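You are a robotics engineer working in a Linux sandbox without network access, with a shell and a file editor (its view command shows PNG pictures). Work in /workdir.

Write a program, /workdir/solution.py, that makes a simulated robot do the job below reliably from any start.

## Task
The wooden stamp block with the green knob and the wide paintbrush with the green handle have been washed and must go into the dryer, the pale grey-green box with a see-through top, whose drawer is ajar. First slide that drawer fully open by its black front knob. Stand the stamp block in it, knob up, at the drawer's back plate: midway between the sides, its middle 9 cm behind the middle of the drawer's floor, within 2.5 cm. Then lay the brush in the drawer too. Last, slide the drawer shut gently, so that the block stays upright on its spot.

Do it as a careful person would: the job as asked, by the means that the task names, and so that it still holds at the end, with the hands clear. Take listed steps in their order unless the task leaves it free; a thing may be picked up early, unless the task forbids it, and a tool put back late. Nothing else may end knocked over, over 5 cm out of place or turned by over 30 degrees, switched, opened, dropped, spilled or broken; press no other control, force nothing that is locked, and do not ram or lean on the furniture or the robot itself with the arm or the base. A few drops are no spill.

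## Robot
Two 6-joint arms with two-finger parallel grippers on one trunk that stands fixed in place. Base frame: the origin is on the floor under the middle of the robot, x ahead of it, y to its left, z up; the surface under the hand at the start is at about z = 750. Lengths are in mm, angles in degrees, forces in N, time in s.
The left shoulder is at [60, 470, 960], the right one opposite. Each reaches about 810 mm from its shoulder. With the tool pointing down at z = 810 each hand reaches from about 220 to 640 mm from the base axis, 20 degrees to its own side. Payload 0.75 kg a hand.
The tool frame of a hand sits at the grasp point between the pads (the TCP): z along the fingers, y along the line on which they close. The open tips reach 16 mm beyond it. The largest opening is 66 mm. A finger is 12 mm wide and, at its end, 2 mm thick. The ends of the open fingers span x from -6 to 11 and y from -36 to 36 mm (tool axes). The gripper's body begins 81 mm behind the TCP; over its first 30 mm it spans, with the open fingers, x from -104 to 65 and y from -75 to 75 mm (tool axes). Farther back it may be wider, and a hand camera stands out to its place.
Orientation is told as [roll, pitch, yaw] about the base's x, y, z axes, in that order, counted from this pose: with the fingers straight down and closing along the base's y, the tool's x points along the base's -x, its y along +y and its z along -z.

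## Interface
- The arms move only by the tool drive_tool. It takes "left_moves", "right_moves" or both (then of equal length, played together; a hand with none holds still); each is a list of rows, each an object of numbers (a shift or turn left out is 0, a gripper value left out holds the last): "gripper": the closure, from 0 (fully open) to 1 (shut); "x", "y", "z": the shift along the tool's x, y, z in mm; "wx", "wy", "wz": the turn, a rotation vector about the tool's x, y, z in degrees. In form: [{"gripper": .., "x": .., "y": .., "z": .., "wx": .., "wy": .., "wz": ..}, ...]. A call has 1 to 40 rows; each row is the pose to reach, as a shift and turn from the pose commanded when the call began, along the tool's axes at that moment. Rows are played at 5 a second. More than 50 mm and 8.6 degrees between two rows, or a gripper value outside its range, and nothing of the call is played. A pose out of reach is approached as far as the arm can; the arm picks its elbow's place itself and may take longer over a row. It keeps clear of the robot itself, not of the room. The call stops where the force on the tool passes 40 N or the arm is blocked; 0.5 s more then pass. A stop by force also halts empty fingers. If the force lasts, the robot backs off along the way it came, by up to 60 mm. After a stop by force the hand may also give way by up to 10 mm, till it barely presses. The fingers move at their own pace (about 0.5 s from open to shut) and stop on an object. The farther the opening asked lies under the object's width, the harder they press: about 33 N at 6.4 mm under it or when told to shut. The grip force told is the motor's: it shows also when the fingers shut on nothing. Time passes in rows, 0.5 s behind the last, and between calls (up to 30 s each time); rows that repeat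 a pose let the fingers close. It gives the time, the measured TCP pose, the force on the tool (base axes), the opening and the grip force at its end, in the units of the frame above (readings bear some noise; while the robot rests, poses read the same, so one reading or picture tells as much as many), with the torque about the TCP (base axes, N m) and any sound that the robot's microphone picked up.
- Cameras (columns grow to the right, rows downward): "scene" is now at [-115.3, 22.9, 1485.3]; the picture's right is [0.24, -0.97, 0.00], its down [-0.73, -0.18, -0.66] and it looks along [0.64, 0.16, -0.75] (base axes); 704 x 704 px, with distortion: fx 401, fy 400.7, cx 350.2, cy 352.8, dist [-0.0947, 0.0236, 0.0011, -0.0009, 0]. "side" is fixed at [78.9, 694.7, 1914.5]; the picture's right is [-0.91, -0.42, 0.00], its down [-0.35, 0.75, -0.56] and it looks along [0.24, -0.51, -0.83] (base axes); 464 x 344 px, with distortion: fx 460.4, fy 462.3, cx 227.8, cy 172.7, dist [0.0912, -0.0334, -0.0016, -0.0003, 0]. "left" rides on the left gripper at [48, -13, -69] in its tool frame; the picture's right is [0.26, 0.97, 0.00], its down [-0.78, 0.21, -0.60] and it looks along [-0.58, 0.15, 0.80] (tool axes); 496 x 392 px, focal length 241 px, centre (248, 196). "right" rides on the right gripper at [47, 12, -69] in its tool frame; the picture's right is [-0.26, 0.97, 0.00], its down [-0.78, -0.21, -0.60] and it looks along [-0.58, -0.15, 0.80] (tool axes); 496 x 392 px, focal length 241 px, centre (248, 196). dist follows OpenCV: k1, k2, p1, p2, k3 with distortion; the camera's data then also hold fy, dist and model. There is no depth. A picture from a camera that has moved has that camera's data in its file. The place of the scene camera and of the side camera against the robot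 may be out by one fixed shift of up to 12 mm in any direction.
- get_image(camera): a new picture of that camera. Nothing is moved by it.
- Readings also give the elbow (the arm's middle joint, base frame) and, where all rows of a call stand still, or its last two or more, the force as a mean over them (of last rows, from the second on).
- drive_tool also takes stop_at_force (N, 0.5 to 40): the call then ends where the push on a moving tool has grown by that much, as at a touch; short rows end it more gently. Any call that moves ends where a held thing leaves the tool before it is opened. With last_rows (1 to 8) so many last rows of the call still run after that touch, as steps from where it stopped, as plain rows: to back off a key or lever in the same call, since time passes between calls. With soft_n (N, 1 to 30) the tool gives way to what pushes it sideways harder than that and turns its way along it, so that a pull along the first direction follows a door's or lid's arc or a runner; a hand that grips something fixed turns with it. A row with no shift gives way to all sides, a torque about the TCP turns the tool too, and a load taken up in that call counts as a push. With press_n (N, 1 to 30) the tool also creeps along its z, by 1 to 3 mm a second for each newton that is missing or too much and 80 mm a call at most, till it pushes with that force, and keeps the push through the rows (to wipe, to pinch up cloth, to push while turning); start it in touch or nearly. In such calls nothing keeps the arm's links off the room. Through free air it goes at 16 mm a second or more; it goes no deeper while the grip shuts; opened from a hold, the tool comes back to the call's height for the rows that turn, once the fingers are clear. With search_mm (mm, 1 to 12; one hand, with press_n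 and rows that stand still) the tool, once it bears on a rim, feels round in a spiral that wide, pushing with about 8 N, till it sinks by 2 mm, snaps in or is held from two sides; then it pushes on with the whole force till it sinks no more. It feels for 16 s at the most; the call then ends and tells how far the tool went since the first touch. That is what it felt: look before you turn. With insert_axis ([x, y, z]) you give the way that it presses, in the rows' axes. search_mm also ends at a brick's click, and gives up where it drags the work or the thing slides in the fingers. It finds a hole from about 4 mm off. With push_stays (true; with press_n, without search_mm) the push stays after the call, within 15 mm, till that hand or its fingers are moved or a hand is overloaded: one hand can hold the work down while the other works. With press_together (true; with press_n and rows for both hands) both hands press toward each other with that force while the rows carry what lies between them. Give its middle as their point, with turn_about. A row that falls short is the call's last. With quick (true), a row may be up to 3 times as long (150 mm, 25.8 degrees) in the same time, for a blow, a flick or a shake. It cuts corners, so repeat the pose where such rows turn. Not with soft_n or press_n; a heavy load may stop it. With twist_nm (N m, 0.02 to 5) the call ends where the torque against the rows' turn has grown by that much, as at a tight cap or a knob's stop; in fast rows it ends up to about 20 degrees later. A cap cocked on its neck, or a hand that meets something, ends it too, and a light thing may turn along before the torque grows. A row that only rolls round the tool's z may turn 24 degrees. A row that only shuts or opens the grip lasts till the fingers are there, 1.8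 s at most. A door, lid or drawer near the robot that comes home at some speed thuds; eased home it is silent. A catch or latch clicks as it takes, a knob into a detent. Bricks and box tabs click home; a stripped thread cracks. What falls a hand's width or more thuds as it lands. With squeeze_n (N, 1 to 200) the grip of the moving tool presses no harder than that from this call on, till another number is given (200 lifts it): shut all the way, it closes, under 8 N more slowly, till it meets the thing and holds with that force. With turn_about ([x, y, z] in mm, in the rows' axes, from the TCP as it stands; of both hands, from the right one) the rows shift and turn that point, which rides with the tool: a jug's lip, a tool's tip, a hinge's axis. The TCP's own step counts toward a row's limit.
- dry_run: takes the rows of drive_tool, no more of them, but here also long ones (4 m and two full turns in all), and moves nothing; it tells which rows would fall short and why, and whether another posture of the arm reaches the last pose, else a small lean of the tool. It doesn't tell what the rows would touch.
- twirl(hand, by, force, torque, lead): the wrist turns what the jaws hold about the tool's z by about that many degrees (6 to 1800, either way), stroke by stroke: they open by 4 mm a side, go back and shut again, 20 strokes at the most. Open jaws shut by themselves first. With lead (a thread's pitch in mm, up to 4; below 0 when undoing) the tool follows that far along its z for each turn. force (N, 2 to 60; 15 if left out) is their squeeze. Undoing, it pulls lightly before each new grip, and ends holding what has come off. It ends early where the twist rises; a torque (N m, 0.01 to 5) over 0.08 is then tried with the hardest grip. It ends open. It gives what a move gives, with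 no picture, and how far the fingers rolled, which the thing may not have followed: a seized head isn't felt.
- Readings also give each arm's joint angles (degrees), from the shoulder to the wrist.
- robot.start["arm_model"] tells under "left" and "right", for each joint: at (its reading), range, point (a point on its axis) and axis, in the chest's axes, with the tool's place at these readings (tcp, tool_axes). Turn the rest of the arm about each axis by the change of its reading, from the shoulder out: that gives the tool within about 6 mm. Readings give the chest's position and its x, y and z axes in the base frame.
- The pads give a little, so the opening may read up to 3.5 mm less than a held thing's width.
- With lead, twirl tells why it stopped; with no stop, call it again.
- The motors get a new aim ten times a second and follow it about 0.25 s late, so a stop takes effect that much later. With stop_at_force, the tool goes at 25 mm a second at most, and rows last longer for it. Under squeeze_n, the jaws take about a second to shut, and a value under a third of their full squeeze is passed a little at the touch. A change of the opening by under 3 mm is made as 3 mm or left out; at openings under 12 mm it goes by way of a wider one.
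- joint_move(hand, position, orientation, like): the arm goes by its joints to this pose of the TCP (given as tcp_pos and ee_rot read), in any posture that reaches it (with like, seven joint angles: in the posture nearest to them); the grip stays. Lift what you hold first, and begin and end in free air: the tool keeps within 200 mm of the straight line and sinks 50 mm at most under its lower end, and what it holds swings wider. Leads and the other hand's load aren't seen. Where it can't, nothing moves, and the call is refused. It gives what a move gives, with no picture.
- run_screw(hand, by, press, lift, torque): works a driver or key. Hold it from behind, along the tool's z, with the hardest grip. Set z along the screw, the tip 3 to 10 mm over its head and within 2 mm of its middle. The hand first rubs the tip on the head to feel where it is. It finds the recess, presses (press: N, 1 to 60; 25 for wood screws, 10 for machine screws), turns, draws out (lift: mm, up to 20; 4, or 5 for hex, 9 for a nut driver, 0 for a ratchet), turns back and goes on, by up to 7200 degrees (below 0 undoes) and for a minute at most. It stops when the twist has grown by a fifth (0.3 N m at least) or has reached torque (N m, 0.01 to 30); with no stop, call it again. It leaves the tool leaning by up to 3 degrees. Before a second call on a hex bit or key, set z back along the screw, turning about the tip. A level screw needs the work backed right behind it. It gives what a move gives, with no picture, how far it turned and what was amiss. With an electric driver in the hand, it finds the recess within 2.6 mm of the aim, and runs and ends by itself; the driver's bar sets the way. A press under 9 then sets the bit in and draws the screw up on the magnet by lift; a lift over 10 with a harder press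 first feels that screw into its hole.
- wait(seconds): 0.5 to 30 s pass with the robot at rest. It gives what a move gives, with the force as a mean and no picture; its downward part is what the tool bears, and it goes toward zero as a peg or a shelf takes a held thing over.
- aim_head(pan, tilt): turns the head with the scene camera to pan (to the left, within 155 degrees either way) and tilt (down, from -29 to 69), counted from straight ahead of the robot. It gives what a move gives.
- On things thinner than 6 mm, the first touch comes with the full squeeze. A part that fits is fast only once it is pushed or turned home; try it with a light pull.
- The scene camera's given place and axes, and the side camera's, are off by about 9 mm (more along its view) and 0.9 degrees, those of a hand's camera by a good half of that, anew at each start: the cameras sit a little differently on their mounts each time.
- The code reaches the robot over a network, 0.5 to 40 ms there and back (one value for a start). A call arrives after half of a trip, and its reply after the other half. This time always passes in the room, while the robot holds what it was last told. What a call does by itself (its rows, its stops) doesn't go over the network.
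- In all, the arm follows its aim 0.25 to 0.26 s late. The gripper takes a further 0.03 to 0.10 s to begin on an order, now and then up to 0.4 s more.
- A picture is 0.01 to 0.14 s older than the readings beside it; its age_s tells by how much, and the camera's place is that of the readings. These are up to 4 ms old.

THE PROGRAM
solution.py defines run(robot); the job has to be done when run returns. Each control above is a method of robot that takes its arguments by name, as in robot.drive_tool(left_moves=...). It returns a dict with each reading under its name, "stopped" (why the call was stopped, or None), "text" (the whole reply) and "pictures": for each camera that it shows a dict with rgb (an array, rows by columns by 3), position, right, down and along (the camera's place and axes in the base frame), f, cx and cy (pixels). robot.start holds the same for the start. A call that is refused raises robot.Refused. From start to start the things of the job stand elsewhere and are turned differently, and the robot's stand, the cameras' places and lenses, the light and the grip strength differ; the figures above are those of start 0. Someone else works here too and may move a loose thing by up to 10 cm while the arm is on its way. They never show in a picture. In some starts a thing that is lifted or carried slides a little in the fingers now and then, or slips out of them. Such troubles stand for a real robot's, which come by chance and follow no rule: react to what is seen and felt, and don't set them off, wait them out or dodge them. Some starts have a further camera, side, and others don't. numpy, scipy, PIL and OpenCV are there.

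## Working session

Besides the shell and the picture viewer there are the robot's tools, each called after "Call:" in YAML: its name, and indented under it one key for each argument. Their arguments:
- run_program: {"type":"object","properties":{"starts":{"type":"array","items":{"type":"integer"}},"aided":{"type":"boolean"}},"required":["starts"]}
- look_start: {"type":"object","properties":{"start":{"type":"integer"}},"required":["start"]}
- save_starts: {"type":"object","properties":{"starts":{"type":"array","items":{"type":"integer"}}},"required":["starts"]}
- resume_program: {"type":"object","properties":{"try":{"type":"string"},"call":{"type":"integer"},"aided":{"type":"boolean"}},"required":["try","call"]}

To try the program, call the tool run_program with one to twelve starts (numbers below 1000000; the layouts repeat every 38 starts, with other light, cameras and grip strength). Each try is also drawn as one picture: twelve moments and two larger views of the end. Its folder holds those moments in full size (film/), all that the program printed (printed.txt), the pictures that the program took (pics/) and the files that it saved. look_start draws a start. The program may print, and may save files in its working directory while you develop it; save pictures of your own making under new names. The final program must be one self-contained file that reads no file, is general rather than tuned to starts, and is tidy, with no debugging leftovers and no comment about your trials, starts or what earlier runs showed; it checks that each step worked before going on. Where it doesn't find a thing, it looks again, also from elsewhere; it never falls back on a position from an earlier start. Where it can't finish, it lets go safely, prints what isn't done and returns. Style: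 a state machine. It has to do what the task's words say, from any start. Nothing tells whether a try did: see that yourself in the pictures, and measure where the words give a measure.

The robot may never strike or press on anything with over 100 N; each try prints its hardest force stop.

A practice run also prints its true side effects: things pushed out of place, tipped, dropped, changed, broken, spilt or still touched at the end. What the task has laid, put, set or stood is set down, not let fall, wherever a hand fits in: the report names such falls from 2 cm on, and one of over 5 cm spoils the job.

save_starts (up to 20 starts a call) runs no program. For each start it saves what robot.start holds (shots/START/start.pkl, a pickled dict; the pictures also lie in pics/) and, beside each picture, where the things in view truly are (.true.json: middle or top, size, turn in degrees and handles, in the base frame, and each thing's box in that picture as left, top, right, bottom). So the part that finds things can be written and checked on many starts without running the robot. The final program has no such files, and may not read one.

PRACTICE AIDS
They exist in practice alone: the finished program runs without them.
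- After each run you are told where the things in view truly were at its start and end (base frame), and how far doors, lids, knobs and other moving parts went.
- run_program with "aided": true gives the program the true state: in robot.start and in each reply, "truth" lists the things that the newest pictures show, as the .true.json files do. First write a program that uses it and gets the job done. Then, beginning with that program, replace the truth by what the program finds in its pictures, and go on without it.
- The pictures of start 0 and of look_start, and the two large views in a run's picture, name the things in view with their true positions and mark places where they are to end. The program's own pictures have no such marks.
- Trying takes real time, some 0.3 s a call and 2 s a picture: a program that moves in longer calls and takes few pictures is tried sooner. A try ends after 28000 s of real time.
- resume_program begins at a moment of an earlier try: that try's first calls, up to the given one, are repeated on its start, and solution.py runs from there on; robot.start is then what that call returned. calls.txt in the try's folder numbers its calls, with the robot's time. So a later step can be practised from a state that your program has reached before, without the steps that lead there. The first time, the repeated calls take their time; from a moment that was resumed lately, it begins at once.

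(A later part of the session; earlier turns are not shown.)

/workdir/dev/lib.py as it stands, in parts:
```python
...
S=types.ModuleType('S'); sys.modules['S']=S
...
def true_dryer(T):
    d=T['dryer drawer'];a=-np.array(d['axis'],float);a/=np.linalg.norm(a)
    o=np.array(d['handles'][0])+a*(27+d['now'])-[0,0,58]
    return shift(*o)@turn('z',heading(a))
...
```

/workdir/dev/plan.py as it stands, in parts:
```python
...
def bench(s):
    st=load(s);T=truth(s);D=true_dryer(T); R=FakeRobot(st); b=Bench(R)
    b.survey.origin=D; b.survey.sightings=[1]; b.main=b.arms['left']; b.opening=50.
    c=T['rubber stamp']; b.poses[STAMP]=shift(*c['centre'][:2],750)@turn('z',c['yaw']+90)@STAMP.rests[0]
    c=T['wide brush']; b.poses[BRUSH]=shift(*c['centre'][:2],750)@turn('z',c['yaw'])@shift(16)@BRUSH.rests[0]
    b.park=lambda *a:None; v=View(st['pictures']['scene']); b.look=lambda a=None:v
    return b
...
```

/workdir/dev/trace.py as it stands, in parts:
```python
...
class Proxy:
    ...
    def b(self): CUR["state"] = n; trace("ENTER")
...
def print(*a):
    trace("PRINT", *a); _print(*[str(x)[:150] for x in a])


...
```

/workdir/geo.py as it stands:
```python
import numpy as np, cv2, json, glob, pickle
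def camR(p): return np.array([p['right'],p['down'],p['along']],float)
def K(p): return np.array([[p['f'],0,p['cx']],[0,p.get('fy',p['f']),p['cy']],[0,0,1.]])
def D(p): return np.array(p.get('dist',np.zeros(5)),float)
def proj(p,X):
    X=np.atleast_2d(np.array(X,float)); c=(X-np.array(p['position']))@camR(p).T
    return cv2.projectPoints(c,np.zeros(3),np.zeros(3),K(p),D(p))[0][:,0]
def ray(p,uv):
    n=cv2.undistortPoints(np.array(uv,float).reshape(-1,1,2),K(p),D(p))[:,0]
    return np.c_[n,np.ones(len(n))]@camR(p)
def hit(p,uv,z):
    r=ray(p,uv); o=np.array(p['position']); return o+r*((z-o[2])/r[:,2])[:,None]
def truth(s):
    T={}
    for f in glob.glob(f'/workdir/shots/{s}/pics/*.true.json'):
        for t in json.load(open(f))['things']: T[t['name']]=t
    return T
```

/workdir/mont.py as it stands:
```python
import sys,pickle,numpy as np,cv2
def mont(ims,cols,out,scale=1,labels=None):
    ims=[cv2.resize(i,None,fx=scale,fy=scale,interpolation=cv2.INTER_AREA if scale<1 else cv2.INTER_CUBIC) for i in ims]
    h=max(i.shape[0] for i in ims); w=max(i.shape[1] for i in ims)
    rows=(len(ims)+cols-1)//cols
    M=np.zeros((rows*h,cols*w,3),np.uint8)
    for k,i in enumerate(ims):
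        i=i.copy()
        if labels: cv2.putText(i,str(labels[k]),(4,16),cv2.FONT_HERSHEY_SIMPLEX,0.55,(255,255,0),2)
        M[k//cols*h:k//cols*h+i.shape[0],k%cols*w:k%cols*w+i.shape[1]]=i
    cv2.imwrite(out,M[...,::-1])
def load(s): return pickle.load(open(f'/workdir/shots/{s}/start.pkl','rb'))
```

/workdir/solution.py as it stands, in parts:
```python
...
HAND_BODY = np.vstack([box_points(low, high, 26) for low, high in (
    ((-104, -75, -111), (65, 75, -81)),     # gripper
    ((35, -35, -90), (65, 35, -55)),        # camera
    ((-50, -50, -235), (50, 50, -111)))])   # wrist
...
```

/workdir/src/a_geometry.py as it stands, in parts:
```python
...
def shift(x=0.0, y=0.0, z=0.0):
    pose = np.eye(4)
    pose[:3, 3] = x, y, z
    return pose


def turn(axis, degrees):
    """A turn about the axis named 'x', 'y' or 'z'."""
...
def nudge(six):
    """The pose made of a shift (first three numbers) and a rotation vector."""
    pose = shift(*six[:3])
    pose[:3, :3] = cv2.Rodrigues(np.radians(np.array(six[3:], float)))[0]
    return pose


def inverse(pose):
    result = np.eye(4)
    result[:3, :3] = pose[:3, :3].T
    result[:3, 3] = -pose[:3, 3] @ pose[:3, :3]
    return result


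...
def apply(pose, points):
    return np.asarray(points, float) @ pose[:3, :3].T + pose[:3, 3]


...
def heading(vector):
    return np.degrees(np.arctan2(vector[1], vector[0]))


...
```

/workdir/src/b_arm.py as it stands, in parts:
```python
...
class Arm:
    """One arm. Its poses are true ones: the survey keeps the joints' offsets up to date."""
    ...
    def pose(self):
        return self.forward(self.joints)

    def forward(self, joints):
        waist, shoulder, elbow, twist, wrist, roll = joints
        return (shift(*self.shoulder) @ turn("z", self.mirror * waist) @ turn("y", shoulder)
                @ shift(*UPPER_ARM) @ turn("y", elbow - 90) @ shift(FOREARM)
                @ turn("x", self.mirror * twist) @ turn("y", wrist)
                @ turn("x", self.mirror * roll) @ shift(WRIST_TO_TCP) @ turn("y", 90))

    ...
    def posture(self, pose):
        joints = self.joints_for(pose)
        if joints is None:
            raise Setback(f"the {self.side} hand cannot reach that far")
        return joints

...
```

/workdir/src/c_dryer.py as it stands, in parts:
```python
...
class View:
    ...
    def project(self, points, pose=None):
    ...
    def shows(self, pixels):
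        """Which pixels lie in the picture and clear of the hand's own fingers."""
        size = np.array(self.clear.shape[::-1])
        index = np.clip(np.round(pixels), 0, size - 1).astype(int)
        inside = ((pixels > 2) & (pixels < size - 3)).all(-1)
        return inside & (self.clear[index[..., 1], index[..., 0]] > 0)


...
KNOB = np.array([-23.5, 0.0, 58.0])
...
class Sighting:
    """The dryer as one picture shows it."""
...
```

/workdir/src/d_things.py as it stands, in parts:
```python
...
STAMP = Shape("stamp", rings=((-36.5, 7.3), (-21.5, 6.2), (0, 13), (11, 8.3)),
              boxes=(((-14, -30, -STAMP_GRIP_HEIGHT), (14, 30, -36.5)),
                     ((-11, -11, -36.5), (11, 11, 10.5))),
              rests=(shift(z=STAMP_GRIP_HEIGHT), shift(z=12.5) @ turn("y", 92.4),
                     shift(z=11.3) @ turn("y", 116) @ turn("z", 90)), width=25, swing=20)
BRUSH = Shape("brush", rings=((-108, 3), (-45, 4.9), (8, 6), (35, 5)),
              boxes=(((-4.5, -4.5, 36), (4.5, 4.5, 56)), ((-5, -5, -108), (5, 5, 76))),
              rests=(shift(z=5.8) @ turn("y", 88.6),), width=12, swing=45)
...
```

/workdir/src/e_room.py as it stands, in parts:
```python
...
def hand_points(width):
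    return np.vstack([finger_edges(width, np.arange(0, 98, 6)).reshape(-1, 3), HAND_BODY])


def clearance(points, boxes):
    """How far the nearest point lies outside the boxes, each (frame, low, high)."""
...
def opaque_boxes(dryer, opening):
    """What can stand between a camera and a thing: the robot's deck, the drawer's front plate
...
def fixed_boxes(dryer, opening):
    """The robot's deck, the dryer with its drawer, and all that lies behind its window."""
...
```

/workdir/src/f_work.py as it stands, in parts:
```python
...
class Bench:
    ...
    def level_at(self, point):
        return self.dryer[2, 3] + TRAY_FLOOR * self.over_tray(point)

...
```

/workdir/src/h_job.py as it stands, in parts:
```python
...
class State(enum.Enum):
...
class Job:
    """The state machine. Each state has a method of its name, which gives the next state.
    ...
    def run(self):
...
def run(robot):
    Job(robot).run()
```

```bash
cd /workdir/dev && cat > sim.py <<'EOF'
"""sim.py SEED layouts...: kinematic run of the whole state machine with oracle perception"""
from lib import *
import time,traceback
W=types.SimpleNamespace()
BLANK=np.zeros((392,496,3),np.uint8)
class Rob(FakeRobot):
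    def get_image(s,camera):
        if camera=='scene': return dict(pictures={camera:s.start['pictures']['scene']})
        return dict(pictures={camera:dict(s.start['pictures'][camera],rgb=BLANK)})
    def aim_head(s,**k): pass
def true_hand(a): return a.forward(a.read+W.off[a.side])
def note(k,v,lo=True):
    if k not in W.stats or v<W.stats[k][0]: W.stats[k]=(v,W.job.cur)
def follow(a,path):
    for j in path:
        a.read=np.array(j)-a.offsets; h=true_hand(a); pts=apply(h,hand_points(round(a.width)))
        if W.held and W.held[0] is a:
            if W.held[1]=='knob':
                new=np.clip(KNOB[0]-apply(inverse(W.D),(h@W.held[2])[:3,3])[0],0,205)
                for sh in W.P:
                    q=apply(inverse(W.D),W.P[sh][:3,3])
                    if abs(q[1])<134 and q[0]>-W.open: W.P[sh]=shift(*W.D[:3,0]*(W.open-new))@W.P[sh]
                W.open=new
            else: W.P[W.held[1]]=h@W.held[2]; pts=np.vstack([pts,apply(W.P[W.held[1]],W.held[1].points)])
        note('base',np.linalg.norm(pts-a.shoulder,axis=1).min())
        note('lim',min((a.read-[-175,-104,2,-175,-105,-175]).min(),([175,70,178,175,126,175]-a.read).min()))
        note('wrist',abs(a.read[4]))
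        note('deck',clearance(pts,opaque_boxes(W.D,W.open)[:1]))
        note('dryer',clearance(pts,fixed_boxes(W.D,W.open)[1:4]))
        note('clutter',clearance(pts,W.clutter))
        o=[x for x in W.job.bench.arms.values() if x is not a][0]; q=apply(true_hand(o),HAND_BODY)
        note('other',np.linalg.norm(pts[::5,None]-q[::5],axis=2).min())
        for sh in W.P:
            if not(W.held and W.held[1] is sh) and not(W.job.cur in('pick_up','set_down','recover') and W.job.move.shape is sh):
                note('things',clearance(pts,[(W.P[sh],*b) for b in sh.boxes]))
    a.aim=a.read
def grip(a,w,rows=3):
    h=true_hand(a)
    if W.held and W.held[0] is a and w>a.width:
        sh=W.held[1]; W.held=None
        if sh!='knob':
            p=W.P[sh]; q=apply(inverse(W.D),p[:3,3]); lv=W.D[2,3]+17*(abs(q[1])<134 and q[0]>-W.open)
            W.P[sh]=shift(*p[:2,3],lv)@turn('z',heading(p[:3,0] if sh is STAMP else p[:3,2]))@sh.rests[0]
    a.width=w
    if w==0:
        k=W.D@shift(*KNOB)@shift(-W.open)
        for sh,p,wd in [('knob',k,21)]+[(sh,W.P[sh],sh.width-2) for sh in W.P]:
            q=apply(inverse(p),h[:3,3])
            if np.hypot(*q[:2])<18 and abs(q[2])<(70 if sh is BRUSH else 18): W.held=(a,sh,inverse(h)@p); a.width=wd
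def feel(a,way,d):
    if abs(way[2])<.5 : follow(a,[a.posture(shift(*way*4)@a.pose)])
    elif d>12: follow(a,[a.posture(shift(*way*5)@a.pose)])
    return True
Arm.follow=follow; Arm.grip=grip; Arm.feel=feel; Arm.relax=Arm.renew_aim=lambda a:None
def cam(v): return v.arm.forward(v.read+W.off[v.arm.side])@v.arm.mount if v.arm else v.told@W.head
def sighting(v,*a): return Sighting(v,inverse(W.D)@cam(v),W.open,np.diag([.5,.5,.5,4,4,4]),80,80,1)
S.search_dryer=S.sight_dryer=sighting; S.fit_mount=lambda vs:vs[0].arm.mount
def shown(v,pts):
    c=cam(v); return (v.shows(v.project(pts,c))&(apply(inverse(c),pts)[:,2]>0)).mean()
def spot_things(v,sh,b,expected=()):
    if W.shove and W.shove[0] is sh and W.job.cur=='pick_up':
        W.shove[1]-=1
        if W.shove[1]<0:
            W.shove=None
            for _ in range(100):
                p=shift(*turn('z',W.rng.uniform(0,360))[:3,0]*W.rng.uniform(30,100))@W.P[sh]@(turn('z',W.rng.uniform(-20,20)) if sh is STAMP else turn('x',W.rng.uniform(-20,20)))
                pts=apply(p,sh.points); q=apply(inverse(W.D),pts)
                bx=fixed_boxes(W.D,W.open)+W.clutter+[(W.P[o],*x) for o in W.P if o is not sh for x in o.boxes]+[(W.D,(-W.open-30,-135,0),(0,135,100))]
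                if clearance(pts,bx)>10 and q[:,1].max()<140 and q[:,0].min()>-450: W.P[sh]=p; W.log.append('shove %s %s'%(sh.name,np.r_[apply(inverse(W.D),p[:3,3])[:2],heading(p[:3,2])-heading(W.D[:3,0])].round())); break
    f=shown(v,apply(W.P[sh],sh.ring_points.reshape(-1,3)))
    p=v.pose@inverse(cam(v))@W.P[sh]; p=shift(*p[:2,3],b.level_at(p[:3,3]))@turn('z',heading(p[:3,0] if sh is STAMP else p[:3,2]))@sh.rests[0]
    return [(0.9,p)] if f>.45 else []
S.spot_things=spot_things
S.spot_knob=lambda v,d: KNOB-(W.open,0,0) if shown(v,apply(W.D,[KNOB-(W.open,0,0)]))>.5 else None
S.spot_under_lid=lambda v,p:p
S.print=lambda *a: W.log.append(str(a[0])[:90])
for st in State:
    if st is not State.END:
        def w(f,n):
            def g(j): j.cur=n; return f(j)
            return g
        setattr(Job,st.name.lower(),w(getattr(Job,st.name.lower()),st.name.lower()))
def one(s,seed):
    rng=W.rng=np.random.default_rng(seed*100+s); st=load(s); T=truth(s); W.D=true_dryer(T); W.open=50.; W.held=None; W.stats={}; W.log=[]
    c=T['rubber stamp']; d=T['wide brush']
    W.P={STAMP:shift(*c['centre'][:2],750)@turn('z',c['yaw']+90)@STAMP.rests[0],BRUSH:shift(*d['centre'][:2],750)@turn('z',d['yaw'])@shift(16)@BRUSH.rests[0]}
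    W.clutter=[(W.D@shift(u,v),(-r,-r,0),(r,r,h)) for u,v,r,h in((-105,-205,30,42),(-5,-200,30,42),(45,-300,45,185))]
    W.off={k:rng.normal(size=6)*[.6,.4,.4,2.5,1.8,2.5] for k in('left','right')}; W.head=nudge(rng.normal(size=6)*[7,7,7,.5,.5,.5])
    W.shove=[(STAMP,BRUSH)[rng.integers(2)],rng.integers(2)] if rng.random()<.8 else None
    W.job=Job(Rob(st)); t=time.time()
    try: W.job.run()
    except Exception: W.log.append(traceback.format_exc()[-500:])
    q=apply(inverse(W.D),W.P[STAMP][:3,3]); ok=W.open<3 and np.hypot(q[0]-197,q[1])<25
    lim=dict(base=80,lim=3,wrist=5,deck=6,dryer=2,clutter=10,other=60,things=8)
    bad={k:(round(v[0]),v[1]) for k,v in W.stats.items() if v[0]<lim[k]}
    log=[l for l in W.log if not l.startswith('Done') and 'has moved' not in l and 'no longer' not in l]
    print(s,seed,'ok' if ok else 'FAIL',bad or '',log if (bad or not ok or len(log)>1) else '',flush=True)
if __name__=='__main__':
    for seed in map(int,sys.argv[1].split(',')):
        for s in map(int,sys.argv[2:]) if len(sys.argv)>2 else range(38): one(s,seed)
EOF
export OMP_NUM_THREADS=1 OPENBLAS_NUM_THREADS=1; (timeout 550 python3 sim.py 1 0 2 4 12 > /tmp/s1.txt 2>&1 & timeout 550 python3 sim.py 1 27 35 36 17 > /tmp/s2.txt 2>&1; wait); cat /tmp/s1.txt /tmp/s2.txt | cut -c1-400
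```

```text
0 1 ok {'dryer': (2, 'set_down')} ['shove stamp [-339.   92.    0.]']
2 1 ok  
4 1 ok  
12 1 FAIL  ['Could not stand the stamp at the back plate: no hand can take the stamp where it lies', 'Could not stand the stamp at the back plate: no hand can take the stamp where it lies', 'Could not stand the stamp at the back plate: no hand can take the stamp where it lies', 'Could not stand the stamp at the back plate: no hand can take the stamp where it lies', 'Could not stand the stamp at th
27 1 ok  
35 1 ok  
36 1 ok  
17 1 ok  
```

```bash
cd /workdir; ls; wc -l src/*.py; cat src/a_geometry.py src/b_arm.py
```

```text
ba0.py
build.py
cal.pkl
dev
fit0.py
geo.py
kin.py
lib0.py
mont.py
pics
runs
shots
solution.py
src
src_bak1
src_bak2
src_bak3
start0
summ.py
t1.py
t2.py
t3.py
t4.py
t5.py
t6.py
t7.py
t8.py
t9.py
v
  118 src/a_geometry.py
  249 src/b_arm.py
  315 src/c_dryer.py
  207 src/d_things.py
  151 src/e_room.py
  332 src/f_work.py
  146 src/g_plan.py
  268 src/h_job.py
 1786 total
"""Stands the stamp and lays the brush in the dryer's drawer, then shuts it.

The head camera finds the dryer. A hand then looks at it from several postures, which gives the
dryer's place and the arm's own errors together. The stamp and the brush are found by fitting
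their green parts to the hand camera's pictures. A state machine (Job) goes through the task's
steps; each step looks before it acts and after, and is entered again until its result is seen.

Lengths are in mm and angles in degrees; poses are 4 x 4 matrices in the robot's base frame.
"""

import contextlib
import copy
import enum
import functools
import itertools
from collections import Counter
from dataclasses import dataclass

import cv2
import numpy as np
from scipy.ndimage import binary_dilation, binary_fill_holes, map_coordinates
from scipy.optimize import minimize


class Setback(Exception):
    """A step did not work; the state machine decides whether to try it again."""


class DryerLost(Setback):
    """The dryer is not where it was found."""


# ---------------------------------------------------------------- geometry

UP = np.array([0.0, 0.0, 1.0])
TOOL_DOWN = np.diag([-1.0, 1.0, -1.0, 1.0])


def shift(x=0.0, y=0.0, z=0.0):
    pose = np.eye(4)
    pose[:3, 3] = x, y, z
    return pose


def turn(axis, degrees):
    """A turn about the axis named 'x', 'y' or 'z'."""
    i, j = {"x": (1, 2), "y": (2, 0), "z": (0, 1)}[axis]
    cos, sin = np.cos(np.radians(degrees)), np.sin(np.radians(degrees))
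    pose = np.eye(4)
    pose[i, i], pose[i, j], pose[j, i], pose[j, j] = cos, -sin, sin, cos
    return pose


def nudge(six):
    """The pose made of a shift (first three numbers) and a rotation vector."""
    pose = shift(*six[:3])
    pose[:3, :3] = cv2.Rodrigues(np.radians(np.array(six[3:], float)))[0]
    return pose


def inverse(pose):
    result = np.eye(4)
    result[:3, :3] = pose[:3, :3].T
    result[:3, 3] = -pose[:3, 3] @ pose[:3, :3]
    return result


def gap(start, end):
    """The six numbers for which start @ nudge(six) is end."""
    step = inverse(start) @ end
    r = step[:3, :3]
    axis = np.array([r[2, 1] - r[1, 2], r[0, 2] - r[2, 0], r[1, 0] - r[0, 1]]) / 2
    angle = np.arctan2(np.linalg.norm(axis), (np.trace(r) - 1) / 2)
    return np.r_[step[:3, 3], unit(axis) * np.degrees(angle)]


def apply(pose, points):
    return np.asarray(points, float) @ pose[:3, :3].T + pose[:3, 3]


def unit(vectors):
    return vectors / (np.linalg.norm(vectors, axis=-1, keepdims=True) + 1e-12)


def heading(vector):
    return np.degrees(np.arctan2(vector[1], vector[0]))


def wrap(degrees, period=360):
    return (degrees + period / 2) % period - period / 2


def raised(pose, height):
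    return shift(z=height) @ pose


def hand_pose(position, yaw, lean=0.0):
    """Fingers down, closing square to the heading yaw, tips leaning toward it."""
    return shift(*position) @ turn("z", yaw) @ turn("y", -lean) @ TOOL_DOWN


def solve(residuals, guess, soft=np.inf, rounds=4):
    """Gauss-Newton on residuals(x) -> (misfits, priors); misfits beyond soft count ever less.

    Returns x, the misfits and the information matrix.
    """
    x = np.array(guess, float)
    for _ in range(rounds):
        misfits, priors = residuals(x)
        values = np.r_[misfits, priors]
        slopes = np.array([np.concatenate(residuals(x + 0.01 * e)) - values
                           for e in np.eye(len(x))]) / 0.01
        weights = np.r_[1 / (1 + (misfits / soft) ** 2), np.ones(len(priors))]
        information = (slopes * weights) @ slopes.T
        x -= np.linalg.solve(information + 1e-9 * np.eye(len(x)), (slopes * weights) @ values)
    return x, residuals(x)[0], information


# ---------------------------------------------------------------- the arms

UPPER_ARM = (59.5, 0.0, 300.0)
FOREARM = 300.0
WRIST_TO_TCP = 199.7
FINGER_TIP = 16.0
FULL_OPENING = 66.0
STAND_OFF = 75.0
JOINT_LOW = np.array([-165, -90, 16, -165, 12, -168])
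JOINT_HIGH = np.array([165, 67, 165, 165, 120, 168])
HAND_CAMERAS = {
    "left": ((47.6, -12.5, -69.5), (0.256, 0.967, 0.0), (-0.577, 0.153, 0.802)),
    "right": ((47.6, 12.5, -70.0), (-0.256, 0.967, 0.0), (-0.577, -0.153, 0.802)),
}


def camera_pose(position, right, along):
    along = unit(np.array(along, float))
    down = unit(np.cross(along, right))
    pose = shift(*position)
    pose[:3, :3] = np.c_[np.cross(down, along), down, along]
    return pose


def finger_edges(width, backs):
    """Points so far behind the tips, by finger and by edge: inner back, inner front,
    outer front, outer back (the front is the camera's side)."""
    backs = np.array(backs, float)
    rear, front = -0.3 - 0.34 * backs, 9.45 + 0.214 * backs
    inner, outer = width / 2 - 0.3 + 0.09 * backs, width / 2 + 1.4 + 0.405 * backs
    return np.array([[np.c_[x, side * y, FINGER_TIP - backs]
                      for x, y in ((rear, inner), (front, inner), (front, outer), (rear, outer))]
                     for side in (1, -1)])


class Arm:
    """One arm. Its poses are true ones: the survey keeps the joints' offsets up to date."""

    def __init__(self, robot, side):
        self.robot, self.side = robot, side
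        self.mirror = 1 if side == "right" else -1
        self.shoulder = (np.array(robot.start["chest position"])
                         + robot.start["arm_model"][side]["point"][1])
        self.offsets = np.zeros(6)
        self.mount = camera_pose(*HAND_CAMERAS[side])
        self.take(robot.start)
        self.aim, self.aim_known = self.read, False
        self.barred = []   # joint angles on the way to which the arm was stopped

    def take(self, reply):
        self.read = np.delete(reply[self.side + "_joint angles"], 2)
        self.width = reply[self.side + "_width"]
        self.force = np.array(reply[self.side + "_ft_force"])
        self.clicked = "click" in str(reply.get("heard"))

    @property
    def joints(self):
        return self.read + self.offsets

    @property
    def pose(self):
        return self.forward(self.joints)

    def forward(self, joints):
        waist, shoulder, elbow, twist, wrist, roll = joints
        return (shift(*self.shoulder) @ turn("z", self.mirror * waist) @ turn("y", shoulder)
                @ shift(*UPPER_ARM) @ turn("y", elbow - 90) @ shift(FOREARM)
                @ turn("x", self.mirror * twist) @ turn("y", wrist)
                @ turn("x", self.mirror * roll) @ shift(WRIST_TO_TCP) @ turn("y", 90))

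    def joints_for(self, pose):
        """The elbow-up joint angles for a pose, whatever their range; None if too far."""
        wrist = pose[:3, 3] - WRIST_TO_TCP * pose[:3, 2] - self.shoulder
        upper, span = np.linalg.norm(UPPER_ARM), np.linalg.norm(wrist)
        if not 100 < span < upper + FOREARM - 1:
            return None
        rise = np.arcsin(wrist[2] / span)
        at_shoulder = np.arccos((upper ** 2 + span ** 2 - FOREARM ** 2) / (2 * upper * span))
        at_wrist = np.arccos((FOREARM ** 2 + span ** 2 - upper ** 2) / (2 * FOREARM * span))
        waist, dip = heading(wrist), np.degrees(at_wrist - rise)
        shoulder = np.degrees(np.arctan2(UPPER_ARM[2], UPPER_ARM[0]) - rise - at_shoulder)
        r = turn("y", -dip) @ turn("z", -waist) @ pose @ turn("y", -90)
        twist, bend, roll = np.degrees([np.arctan2(r[1, 0], -r[2, 0]),
                                        np.arccos(np.clip(r[0, 0], -1, 1)),
                                        np.arctan2(r[0, 1], r[0, 2])])
        return np.array([self.mirror * waist, shoulder, dip - shoulder + 90,
                         self.mirror * twist, bend, self.mirror * roll])

    def posture(self, pose):
        joints = self.joints_for(pose)
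        if joints is None:
            raise Setback(f"the {self.side} hand cannot reach that far")
        return joints

    def spare(self, pose):
        """How many degrees the tightest joint has left at a pose; below 0 out of reach."""
        joints = self.joints_for(pose)
        if joints is None:
            return -90.0
        read = joints - self.offsets
        return min((read - JOINT_LOW).min(), (JOINT_HIGH - read).min())

    def friction_band(self, read):
        """By how much the joints trail their aim when they have been rising and falling."""
        reach = np.hypot(*(apply(self.forward(read), (0, 0, -120)) - self.shoulder)[:2])
        return (np.array([-0.15, 0.0012 * reach - 0.3, -0.1, -0.15, -0.25, -0.2]),
                np.array([0.15, 0.0053 * reach, 0.85, 0.15, 0.25, 0.2]))

    def follow(self, path):
        """Runs through true joint angles, aiming ahead of each joint by its friction."""
        lag, before, aims = self.read - self.aim, self.read, []
        felt = lag if np.abs(path[-1] - self.joints).max() < 2.5 else np.zeros(6)
        for read in np.array(path) - self.offsets:
            rising, falling = self.friction_band(read)
            lag = np.clip(lag - 3 * (read - before),
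                          np.minimum(rising, felt), np.maximum(falling, felt))
            last = aims[-1] if aims else self.aim
            step = gap(self.forward(last), self.forward(read - lag))
            parts = 1 + int(max(np.linalg.norm(step[:3]) / 44, np.linalg.norm(step[3:]) / 7.5))
            aims.extend(np.linspace(last, read - lag, parts + 1)[1:])
            before = read
        self.barred.append(path[-1])
        while aims:
            start, rows = self.forward(self.aim), []
            while aims and len(rows) < 40:
                if np.linalg.norm(gap(start, self.forward(aims[0]))[3:]) > 150:
                    break
                self.aim = aims.pop(0)
                rows.append(row_to(start, self.forward(self.aim)))
            self.play(rows)
        self.barred.pop()

    def play(self, rows):
        reply = self.robot.drive_tool(**{self.side + "_moves": rows})
        self.take(reply)
        short = any("out of reach" in key for key in reply)
        if reply["stopped"] or short:
            self.aim, self.aim_known = self.read, False
            raise Setback(f"the {self.side} arm stopped: {reply['stopped'] or 'out of reach'}")

    def renew_aim(self):
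        """Rows count from the commanded pose, which only an absolute move makes known.

        That is needed at first, after a stop, and where the arm lags more than friction explains.
        """
        lag = self.read - self.aim
        usual = np.clip(lag, *self.friction_band(self.read))
        if self.aim_known and np.abs(lag - usual).max() < 1:
            return
        self.aim, self.aim_known = self.read - usual, False
        pose = self.forward(self.aim) @ TOOL_DOWN
        angles = np.degrees([np.arctan2(pose[2, 1], pose[2, 2]), -np.arcsin(pose[2, 0]),
                             np.arctan2(pose[1, 0], pose[0, 0])])
        with contextlib.suppress(self.robot.Refused):
            self.take(self.robot.joint_move(hand=self.side, position=pose[:3, 3].tolist(),
                                            orientation=angles.tolist(),
                                            like=np.insert(self.read, 2, 0).tolist()))
            self.aim_known = True

    def line(self, target, pace=25.0):
        """A straight move that eases in and out; pace is its longest row in mm."""
        start = self.pose
        six = gap(start, target)
        rows = 1.5 * max(np.linalg.norm(six[:3]) / pace, np.linalg.norm(six[3:]) / (pace / 4))
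        self.follow([self.posture(start @ nudge(six * part)) for part in eased(rows)])

    def sweep(self, target, hop=0.0, pace=35.0):
        """A move by the joints that eases in and out."""
        end = self.posture(target)
        rows = 1.5 * max(np.linalg.norm(target[:3, 3] - self.pose[:3, 3]) / pace,
                         np.abs(end - self.joints).max() / (pace / 5)) + 20 * hop / pace
        self.follow(arc(self.joints, end, hop, eased(rows)))

    def run_through(self, postures, pace):
        """A move through a row of joint angles that eases in and out."""
        postures = np.array([self.joints, *postures])
        places = np.array([self.forward(joints)[:3, 3] for joints in postures])
        steps = np.maximum(np.linalg.norm(np.diff(places, axis=0), axis=1),
                           5 * np.abs(np.diff(postures, axis=0)).max(1))
        gone = np.r_[0, np.cumsum(steps)]
        marks = gone[-1] * eased(1.5 * gone[-1] / pace)
        self.follow(np.transpose([np.interp(marks, gone, angles) for angles in postures.T]))

    def settle(self, target):
        """Takes up what friction has left of a move."""
        for _ in range(3):
            if np.linalg.norm(self.pose[:3, 3] - target[:3, 3]) < 2.5:
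                break
            self.line(target, 6)

    def feel(self, way, distance):
        """Goes on in short steps the way the hand has come; tells whether something stopped it.

        No joint turns back meanwhile, so friction adds nothing to the lag or to the force.
        """
        start, force, lead = self.pose, self.force, self.aim - self.joints
        for gone in np.arange(2.5, distance + 1, 2.5):
            if self.clicked:
                break
            self.aim_at(self.posture(shift(*way * gone) @ start) + lead)
            behind, push = gone - way @ (self.pose - start)[:3, 3], way @ (force - self.force)
            if behind + max(0, push) / 3 > 4.5:
                return True
        return self.clicked

    def touch_down(self, target):
        """Lowers the hand till it, or what it holds, bears on something; gives its height then."""
        self.line(raised(target, 5), 6)
        self.feel(-UP, 17.5)
        self.relax()
        return self.pose[2, 3] - target[2, 3]

    def relax(self):
        """Stops pressing, so that the hand stays put when it lets go."""
        self.aim_at(self.read - np.clip(self.read - self.aim, *self.friction_band(self.read)))

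    def aim_at(self, aim):
        self.play([row_to(self.forward(self.aim), self.forward(aim))])
        self.aim = aim

    def grip(self, width, rows=3):
        self.play([{"gripper": 1 - width / FULL_OPENING}] * rows)

    def holds(self, shape):
        return shape.width - 8 < self.width < shape.width + 5

    def back_off(self):
        """Draws the hand back along its fingers, as far as its reach allows, and opens it."""
        targets = [self.pose @ shift(z=-STAND_OFF * part) for part in (1, 0.7, 0.4)]
        for target in [target for target in targets if self.spare(target) > 0][:1]:
            self.line(target, 16)
        self.grip(FULL_OPENING)


def row_to(start, end):
    return dict(zip(("x", "y", "z", "wx", "wy", "wz"), gap(start, end).tolist()))


def arc(start, end, hop, parts):
    """Joint angles along a move in which the shoulder lifts the hand by hop degrees."""
    lift = np.outer(np.sqrt(np.abs(np.sin(np.pi * parts))), (0, -hop, 0, 0, 0, 0))
    return start + np.outer(parts, end - start) + lift


def eased(rows):
    t = np.linspace(0, 1, max(2, int(np.ceil(rows))) + 1)[1:]
    return t * t * (3 - 2 * t)
```

```bash
cd /workdir; cat src/f_work.py
```

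```text
# ---------------------------------------------------------------- the workplace

STAMP_BEHIND_MIDDLE = 90.0
STAMP_SLACK, STAMP_LIMIT = 16.0, 25.0   # how far off it is left standing, and may be at most
SURE_GRADE, BACKED_GRADE, FAINT_GRADE = 0.72, 0.55, 0.3


class Bench:
    """What is known of the workplace, and the robot's ways of looking and moving in it."""

    def __init__(self, robot):
        self.robot = robot
        self.arms = {side: Arm(robot, side) for side in ("left", "right")}
        self.main = None          # the arm that works at the drawer
        self.held = None          # the Move under way
        self.forget()

    def forget(self):
        self.survey = Survey(self.arms)
        self.opening = None
        self.poses = {}           # by shape, where last seen or put
        self.templates = {}       # by calibrated arm, a view with open fingers

    # ---- places

    @property
    def dryer(self):
        return self.survey.dryer()

    def local(self, points):
        return apply(inverse(self.dryer), points)

    def tray(self, opening):
        """The middle of the drawer's floor."""
        return self.dryer @ shift(TRAY_MIDDLE - opening, 0, TRAY_FLOOR)

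    def on_knob(self, opening):
        return self.dryer @ shift(*KNOB) @ shift(-opening)

    def boxes(self, without=None, opening=None):
        if not self.survey.sightings:
            return []
        opening = self.opening if opening is None else opening
        poses = {DRAWER_KNOB: self.on_knob(opening) @ turn("y", -90), **self.poses}
        return (fixed_boxes(self.dryer, opening)
                + [(shift(*arm.shoulder), *SHOULDER_BOX) for arm in self.arms.values()]
                + [(pose, *box) for shape, pose in poses.items() if shape is not without
                   for box in shape.boxes])

    def over_tray(self, point):
        along, across, _ = self.local(point)
        return abs(across) < PLATE_HALF and 0 < along + self.opening < TRAY_BACK + 15

    def level_at(self, point):
        return self.dryer[2, 3] + TRAY_FLOOR * self.over_tray(point)

    def in_work_area(self, point):
        along, across, _ = self.local(point)
        return self.over_tray(point) or (-650 < along < 20 and -520 < across < 200)

    def in_place(self, shape, pose, slack=STAMP_SLACK):
        pose = inverse(self.tray(self.opening)) @ pose
        if shape is STAMP:
            miss = np.hypot(pose[0, 3] - STAMP_BEHIND_MIDDLE, pose[1, 3])
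            return standing(pose) and miss < slack
        reach = np.abs(apply(pose, shape.points)[:, :2]).max(0)
        return (reach < (TRAY_BACK - TRAY_MIDDLE + 3, TRAY_HALF + 3)).all()

    def drawers_way(self, top, half=PLATE_HALF, ahead=0.0):
        return self.dryer, (PLATE_FRONT - DRAWER_TRAVEL - ahead, -half, -20), (0, half, top)

    def in_drawers_way(self, shape, pose, margin):
        """Whether a thing on the desk lies where the drawer or the hand on its knob will go."""
        way = [self.drawers_way(200)] + [self.drawers_way(200, 35, 35)] * (shape is STAMP)
        points = apply(pose, shape.points)
        return (not self.over_tray(pose[:3, 3]) and self.local(points)[:, 0].min() < -self.opening
                and clearance(points, way) < margin)

    def shift_drawer(self, opening):
        """Notes how far the drawer is open, and moves what lies in it along."""
        opening = np.clip(opening, 0, DRAWER_TRAVEL)
        for shape, pose in self.poses.items():
            if self.over_tray(pose[:3, 3]):
                self.poses[shape] = shift(*self.dryer[:3, 0] * (self.opening - opening)) @ pose
        self.opening = opening

    # ---- moving

    def moving_points(self, arm):
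        """The hand and what it holds, however that may have swung, in the tool's frame."""
        points = [hand_points(round(arm.width))]
        if self.held and self.held.arm is arm:
            shape = self.held.shape
            points += [apply(turn("y", swing) @ inverse(self.held.grasp), shape.points)
                       for swing in np.linspace(-shape.swing, shape.swing, 5)]
        return np.vstack(points)

    def carry(self, arm, target):
        """Takes the held thing to a pose on a straight track, no higher than keeps it clear.

        When it is taken back after a setback, the drawer may stand anywhere.
        """
        arm.renew_aim()
        points, boxes, lifts = self.moving_points(arm), self.boxes(), np.arange(0, 200, 5)
        if self.held.undone:
            boxes.append(self.drawers_way(PLATE_TOP))
        hands = np.array([*map(arm.forward, np.linspace(arm.joints, arm.posture(target), 40))])
        hands[:, :3, 3] = track = np.linspace(arm.pose[:3, 3], target[:3, 3], 40)
        needs = [next((lift for lift in lifts
                       if clearance(apply(raised(hand, lift), points), boxes) > CARRY_ROOM), 1000)
                 for hand in hands]
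        slopes = 1.5 * np.linalg.norm(track[:, None] - track, axis=2)
        hands = [*map(raised, hands, np.max(needs - slopes, axis=1)), target]
        if min(map(arm.spare, hands)) > 0:
            arm.run_through([*map(arm.posture, hands)], 25)
        else:
            self.travel(arm, target, 25)

    def travel(self, arm, target, pace=35.0):
        """Moves through free air, in as low an arc as keeps clear."""
        arm.renew_aim()
        points, boxes = self.moving_points(arm), self.boxes()
        boxes.append((np.eye(4), (-2000, -2000, 0), (2000, 2000, DESK_Z + CLUTTER_HEIGHT - 20)))

        def is_clear(rise, drop, hop):
            ends = raised(arm.pose, rise), raised(target, drop)
            if arm.spare(ends[1]) < 0 or (rise and arm.spare(ends[0]) < 0):
                return False
            first = arm.joints_for(ends[0]) if rise else arm.joints
            path = arc(first, arm.joints_for(ends[1]), hop, np.r_[0, eased(40)])
            hands = [arm.pose, *map(arm.forward, path), target]
            room = np.array([clearance(apply(hand, points), boxes) for hand in hands])
            gone, left = (np.linalg.norm(np.array(hands)[:, :3, 3] - hand[:3, 3], axis=1)
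                          for hand in (arm.pose, target))
            near_ends = np.minimum(room[0] + gone / 8, room[-1] + left / 8) - 4
            return (room >= np.minimum(near_ends, TRAVEL_ROOM)).all()

        ways = itertools.product((0, 35, 70), (0, 35), (0, 3, 6, 10, 15, 22))
        for rise, drop, hop in sorted(ways, key=lambda way: np.dot(way, (1, 1, 5))):
            if is_clear(rise, drop, hop):
                break
        else:
            raise Setback(f"there is no clear way for the {arm.side} hand")
        if rise:
            arm.line(raised(arm.pose, rise), 16)
        arm.sweep(raised(target, drop), hop, pace)
        if drop:
            arm.line(target, 16)

    def park(self, *arms):
        for arm in arms or self.arms.values():
            rest = hand_pose(arm.shoulder + (190, -arm.mirror * 50, 110), 0)
            if np.linalg.norm(arm.pose[:3, 3] - rest[:3, 3]) > 40:
                self.travel(arm, rest)

    def take_turn(self, arm):
        """Gets the other arm out of the way, and this one ready."""
        self.park(*(other for other in self.arms.values() if other is not arm))
        if arm not in self.templates:
            before = inverse(self.dryer)
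            self.calibrate(arm)
            if arm is not self.main:
                self.poses = {shape: self.dryer @ before @ self.poses[shape]
                              for shape in self.poses}

    # ---- looking

    def look(self, arm=None):
        camera = arm.side if arm else "scene"
        view = View(self.robot.get_image(camera=camera)["pictures"][camera], arm)
        view.pose = self.survey.camera(view)
        if arm in self.templates:
            view.hide_fingers()
        return view

    def head_views(self):
        """Pictures from the head: as it stands, then turned elsewhere."""
        yield self.look()
        for pan, tilt in ((5, 52), (30, 45), (-20, 50)):
            self.robot.aim_head(pan=pan, tilt=tilt)
            yield self.look()

    def survey_poses(self, arm):
        """Poses of the hand from which its camera faces the dryer's front."""
        knob, facing, poses = self.on_knob(self.opening)[:3, 3], heading(self.dryer[:3, 0]), []
        for distance in (280, 340, 400, 470, 550):
            for yaw, lean, spin in itertools.product((0, -20, 20, -40, 40, 60), (25, 10, 40, 50),
                                                     (0, -20, 20)):
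                pose = aimed(arm, knob, distance, facing + yaw, lean, spin)
                if (strain(arm, pose) < 4 and pose[2, 3] > DESK_Z + 150
                        and clearance(apply(pose, hand_points(FULL_OPENING)), self.boxes()) > 50):
                    poses.append(pose)
            if len(poses) > 24 and distance > 300:
                break
        if not poses:
            raise Setback(f"the {arm.side} hand cannot get a view of the dryer")
        return poses

    def calibrate(self, arm):
        """Looks at the dryer from postures as unlike as may be, to learn the arm's errors."""
        poses = self.survey_poses(arm)
        postures = np.array([arm.joints_for(pose) for pose in poses])
        index, unlike = np.linalg.norm(postures - arm.joints, axis=1).argmin(), np.inf
        views, seen = [], 0
        while seen < 4 or len(views) < 5:
            if len(views) > 10:
                raise DryerLost(f"the {arm.side} camera does not make out the dryer")
            self.travel(arm, poses[index])
            views.append(self.look(arm))
            unlike = np.minimum(unlike, np.linalg.norm(postures - postures[index], axis=1))
            index = unlike.argmax()
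            if len(views) == 5:
                arm.mount = fit_mount(views)
            for view in views if len(views) == 5 else views[5:][-1:]:
                view.hide_fingers()
                view.pose = self.survey.camera(view)
                sighting = sight_dryer(view, self.dryer, self.opening, 3 if seen else 8)
                if sighting:
                    self.survey.add(sighting)
                    self.opening += (sighting.opening - self.opening) / (seen + 1)
                    seen += 1
        self.templates[arm] = views[0]

    def tour(self, points, count=2):
        """Pictures of the points from the main hand, each from another side."""
        arm, middle, options = self.main, points.mean(0), []
        template, blockers = self.templates[arm], opaque_boxes(self.dryer, self.opening)
        for distance, yaw, lean in itertools.product((190, 250, 320, 400), range(0, 360, 20),
                                                     (-15, 0, 15, 30, 45)):
            pose = aimed(arm, middle, distance, yaw, lean)
            cost = strain(arm, pose)
            if cost < np.inf:
                camera = pose @ arm.mount
                sight = np.linspace(middle + 25 * unit(camera[:3, 3] - middle), camera[:3, 3], 40)
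                cost += (distance / 60 + (lean / 20) ** 2 + max(0, 12 - clearance(sight, blockers))
                         + np.linalg.norm(arm.joints_for(pose) - arm.joints) / 60
                         + 12 * (1 - template.shows(template.project(points, camera)).mean()))
                options.append((cost, pose))
        chosen = []
        for _, pose in cheapest(options, len(options)):
            body = apply(pose, hand_points(FULL_OPENING))
            if (len(chosen) < count
                    and all(np.linalg.norm(gap(pose, other)[3:]) > 35 for other in chosen)
                    and body[:, 2].min() > DESK_Z + CLUTTER_HEIGHT + 25
                    and clearance(body, self.boxes()) > 25):
                chosen.append(pose)
                self.travel(arm, pose)
                yield self.look(arm)

    def measure_opening(self):
        """Sees how far the drawer is open: from where the hand is, else from elsewhere."""
        way = np.array([self.on_knob(self.opening + more)[:3, 3] for more in (-40, 0, 20)])
        for view in itertools.chain([self.look(self.main)], self.tour(way)):
            knob = spot_knob(view, self.dryer)
            if knob is not None and abs(knob[1]) < 12:
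                return self.shift_drawer(KNOB[0] - knob[0])
        raise DryerLost("the drawer's knob is not to be seen")

    def face_knob(self, hold):
        """Brings the hand before the knob, and sees how far the drawer is open."""
        self.take_turn(self.main)
        self.travel(self.main, self.on_knob(self.opening) @ hold @ shift(z=-STAND_OFF))
        self.measure_opening()

    def sightings(self, view, shape, expected=()):
        """The thing's possible poses, leaving out the parts of the picture that may hide it.

        A piece of the brush's handle can pass for the knob of a fallen stamp; that is left out.
        """
        top = self.dryer[2, 3] + apply(shape.rests[0], shape.points)[:, 2].max()
        solids = [np.maximum(apply(frame, box_points(low, high, 25)), (-np.inf, -np.inf, top))
                  for frame, low, high in opaque_boxes(self.dryer, self.opening)]
        brush = [(pose, *BRUSH.boxes[-1]) for other, pose in self.poses.items()
                 if other is BRUSH and other is not shape]
        return [(grade, pose)
                for grade, pose in spot_things(view.without(solids), shape, self, expected)
                if standing(pose) or clearance(pose[None, :3, 3], brush) > 15]

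    def spot(self, view, shape, earlier):
        """Notes the thing's pose if a hand's picture shows it clearly, or as an earlier one did.

        Less clear sightings are added to the earlier ones.
        """
        found = self.sightings(view, shape, earlier[-3:])
        backed = [(grade + (SURE_GRADE - BACKED_GRADE) * any(alike(pose, old) for old in earlier),
                   pose) for grade, pose in found]
        earlier += [pose for grade, pose in found[:1] if grade > BACKED_GRADE]
        grade, pose = max(backed, key=lambda entry: entry[0], default=(0, None))
        if grade < SURE_GRADE:
            return False
        if standing(pose) and pose[:3, 0] @ self.poses.get(shape, pose)[:3, 0] < 0:
            pose = pose @ turn("z", 180)
        self.poses[shape] = pose
        return True

    def guesses(self, shape):
        """Places worth a close look: where the thing was, what the head sees, then all over."""
        if shape in self.poses:
            yield apply(self.poses[shape], shape.points)
        self.park()
        for view in itertools.islice(self.head_views(), 2):
            tried = []
            for grade, pose in self.sightings(view, shape):
                if grade > FAINT_GRADE and len(tried) < 2 and all(
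                        np.linalg.norm(pose[:3, 3] - other) > 100 for other in tried):
                    tried.append(pose[:3, 3])
                    yield apply(pose, shape.points)
        patch = box_points((-90, -90, 0), (90, 90, 1), 45)
        for along, across in itertools.product((-330, -110), (30, -170, -370)):
            yield apply(self.dryer @ shift(along, across), patch)

    def find(self, shape):
        """Gets a close view of a thing, and gives its pose."""
        self.take_turn(self.main)
        earlier = [self.poses[shape]] if shape in self.poses else []
        for points in self.guesses(shape):
            if any(self.spot(view, shape, earlier) for view in self.tour(points)):
                return self.poses[shape]
        self.poses.pop(shape, None)
        raise Setback(f"the {shape.name} is not to be found")

    def confirm(self, arm, shape):
        """Checks that a thing still lies where it was, and gives its pose as seen from here."""
        before = self.poses[shape]
        if not self.spot(self.look(arm), shape, [before]):
            raise Setback(f"the {shape.name} is no longer there")
        pose = self.poses[shape]
        if not alike(before, pose, 14):
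            raise Setback(f"the {shape.name} has moved")
        if standing(pose):
            pose[:3, :3] = before[:3, :3]
        return pose
```

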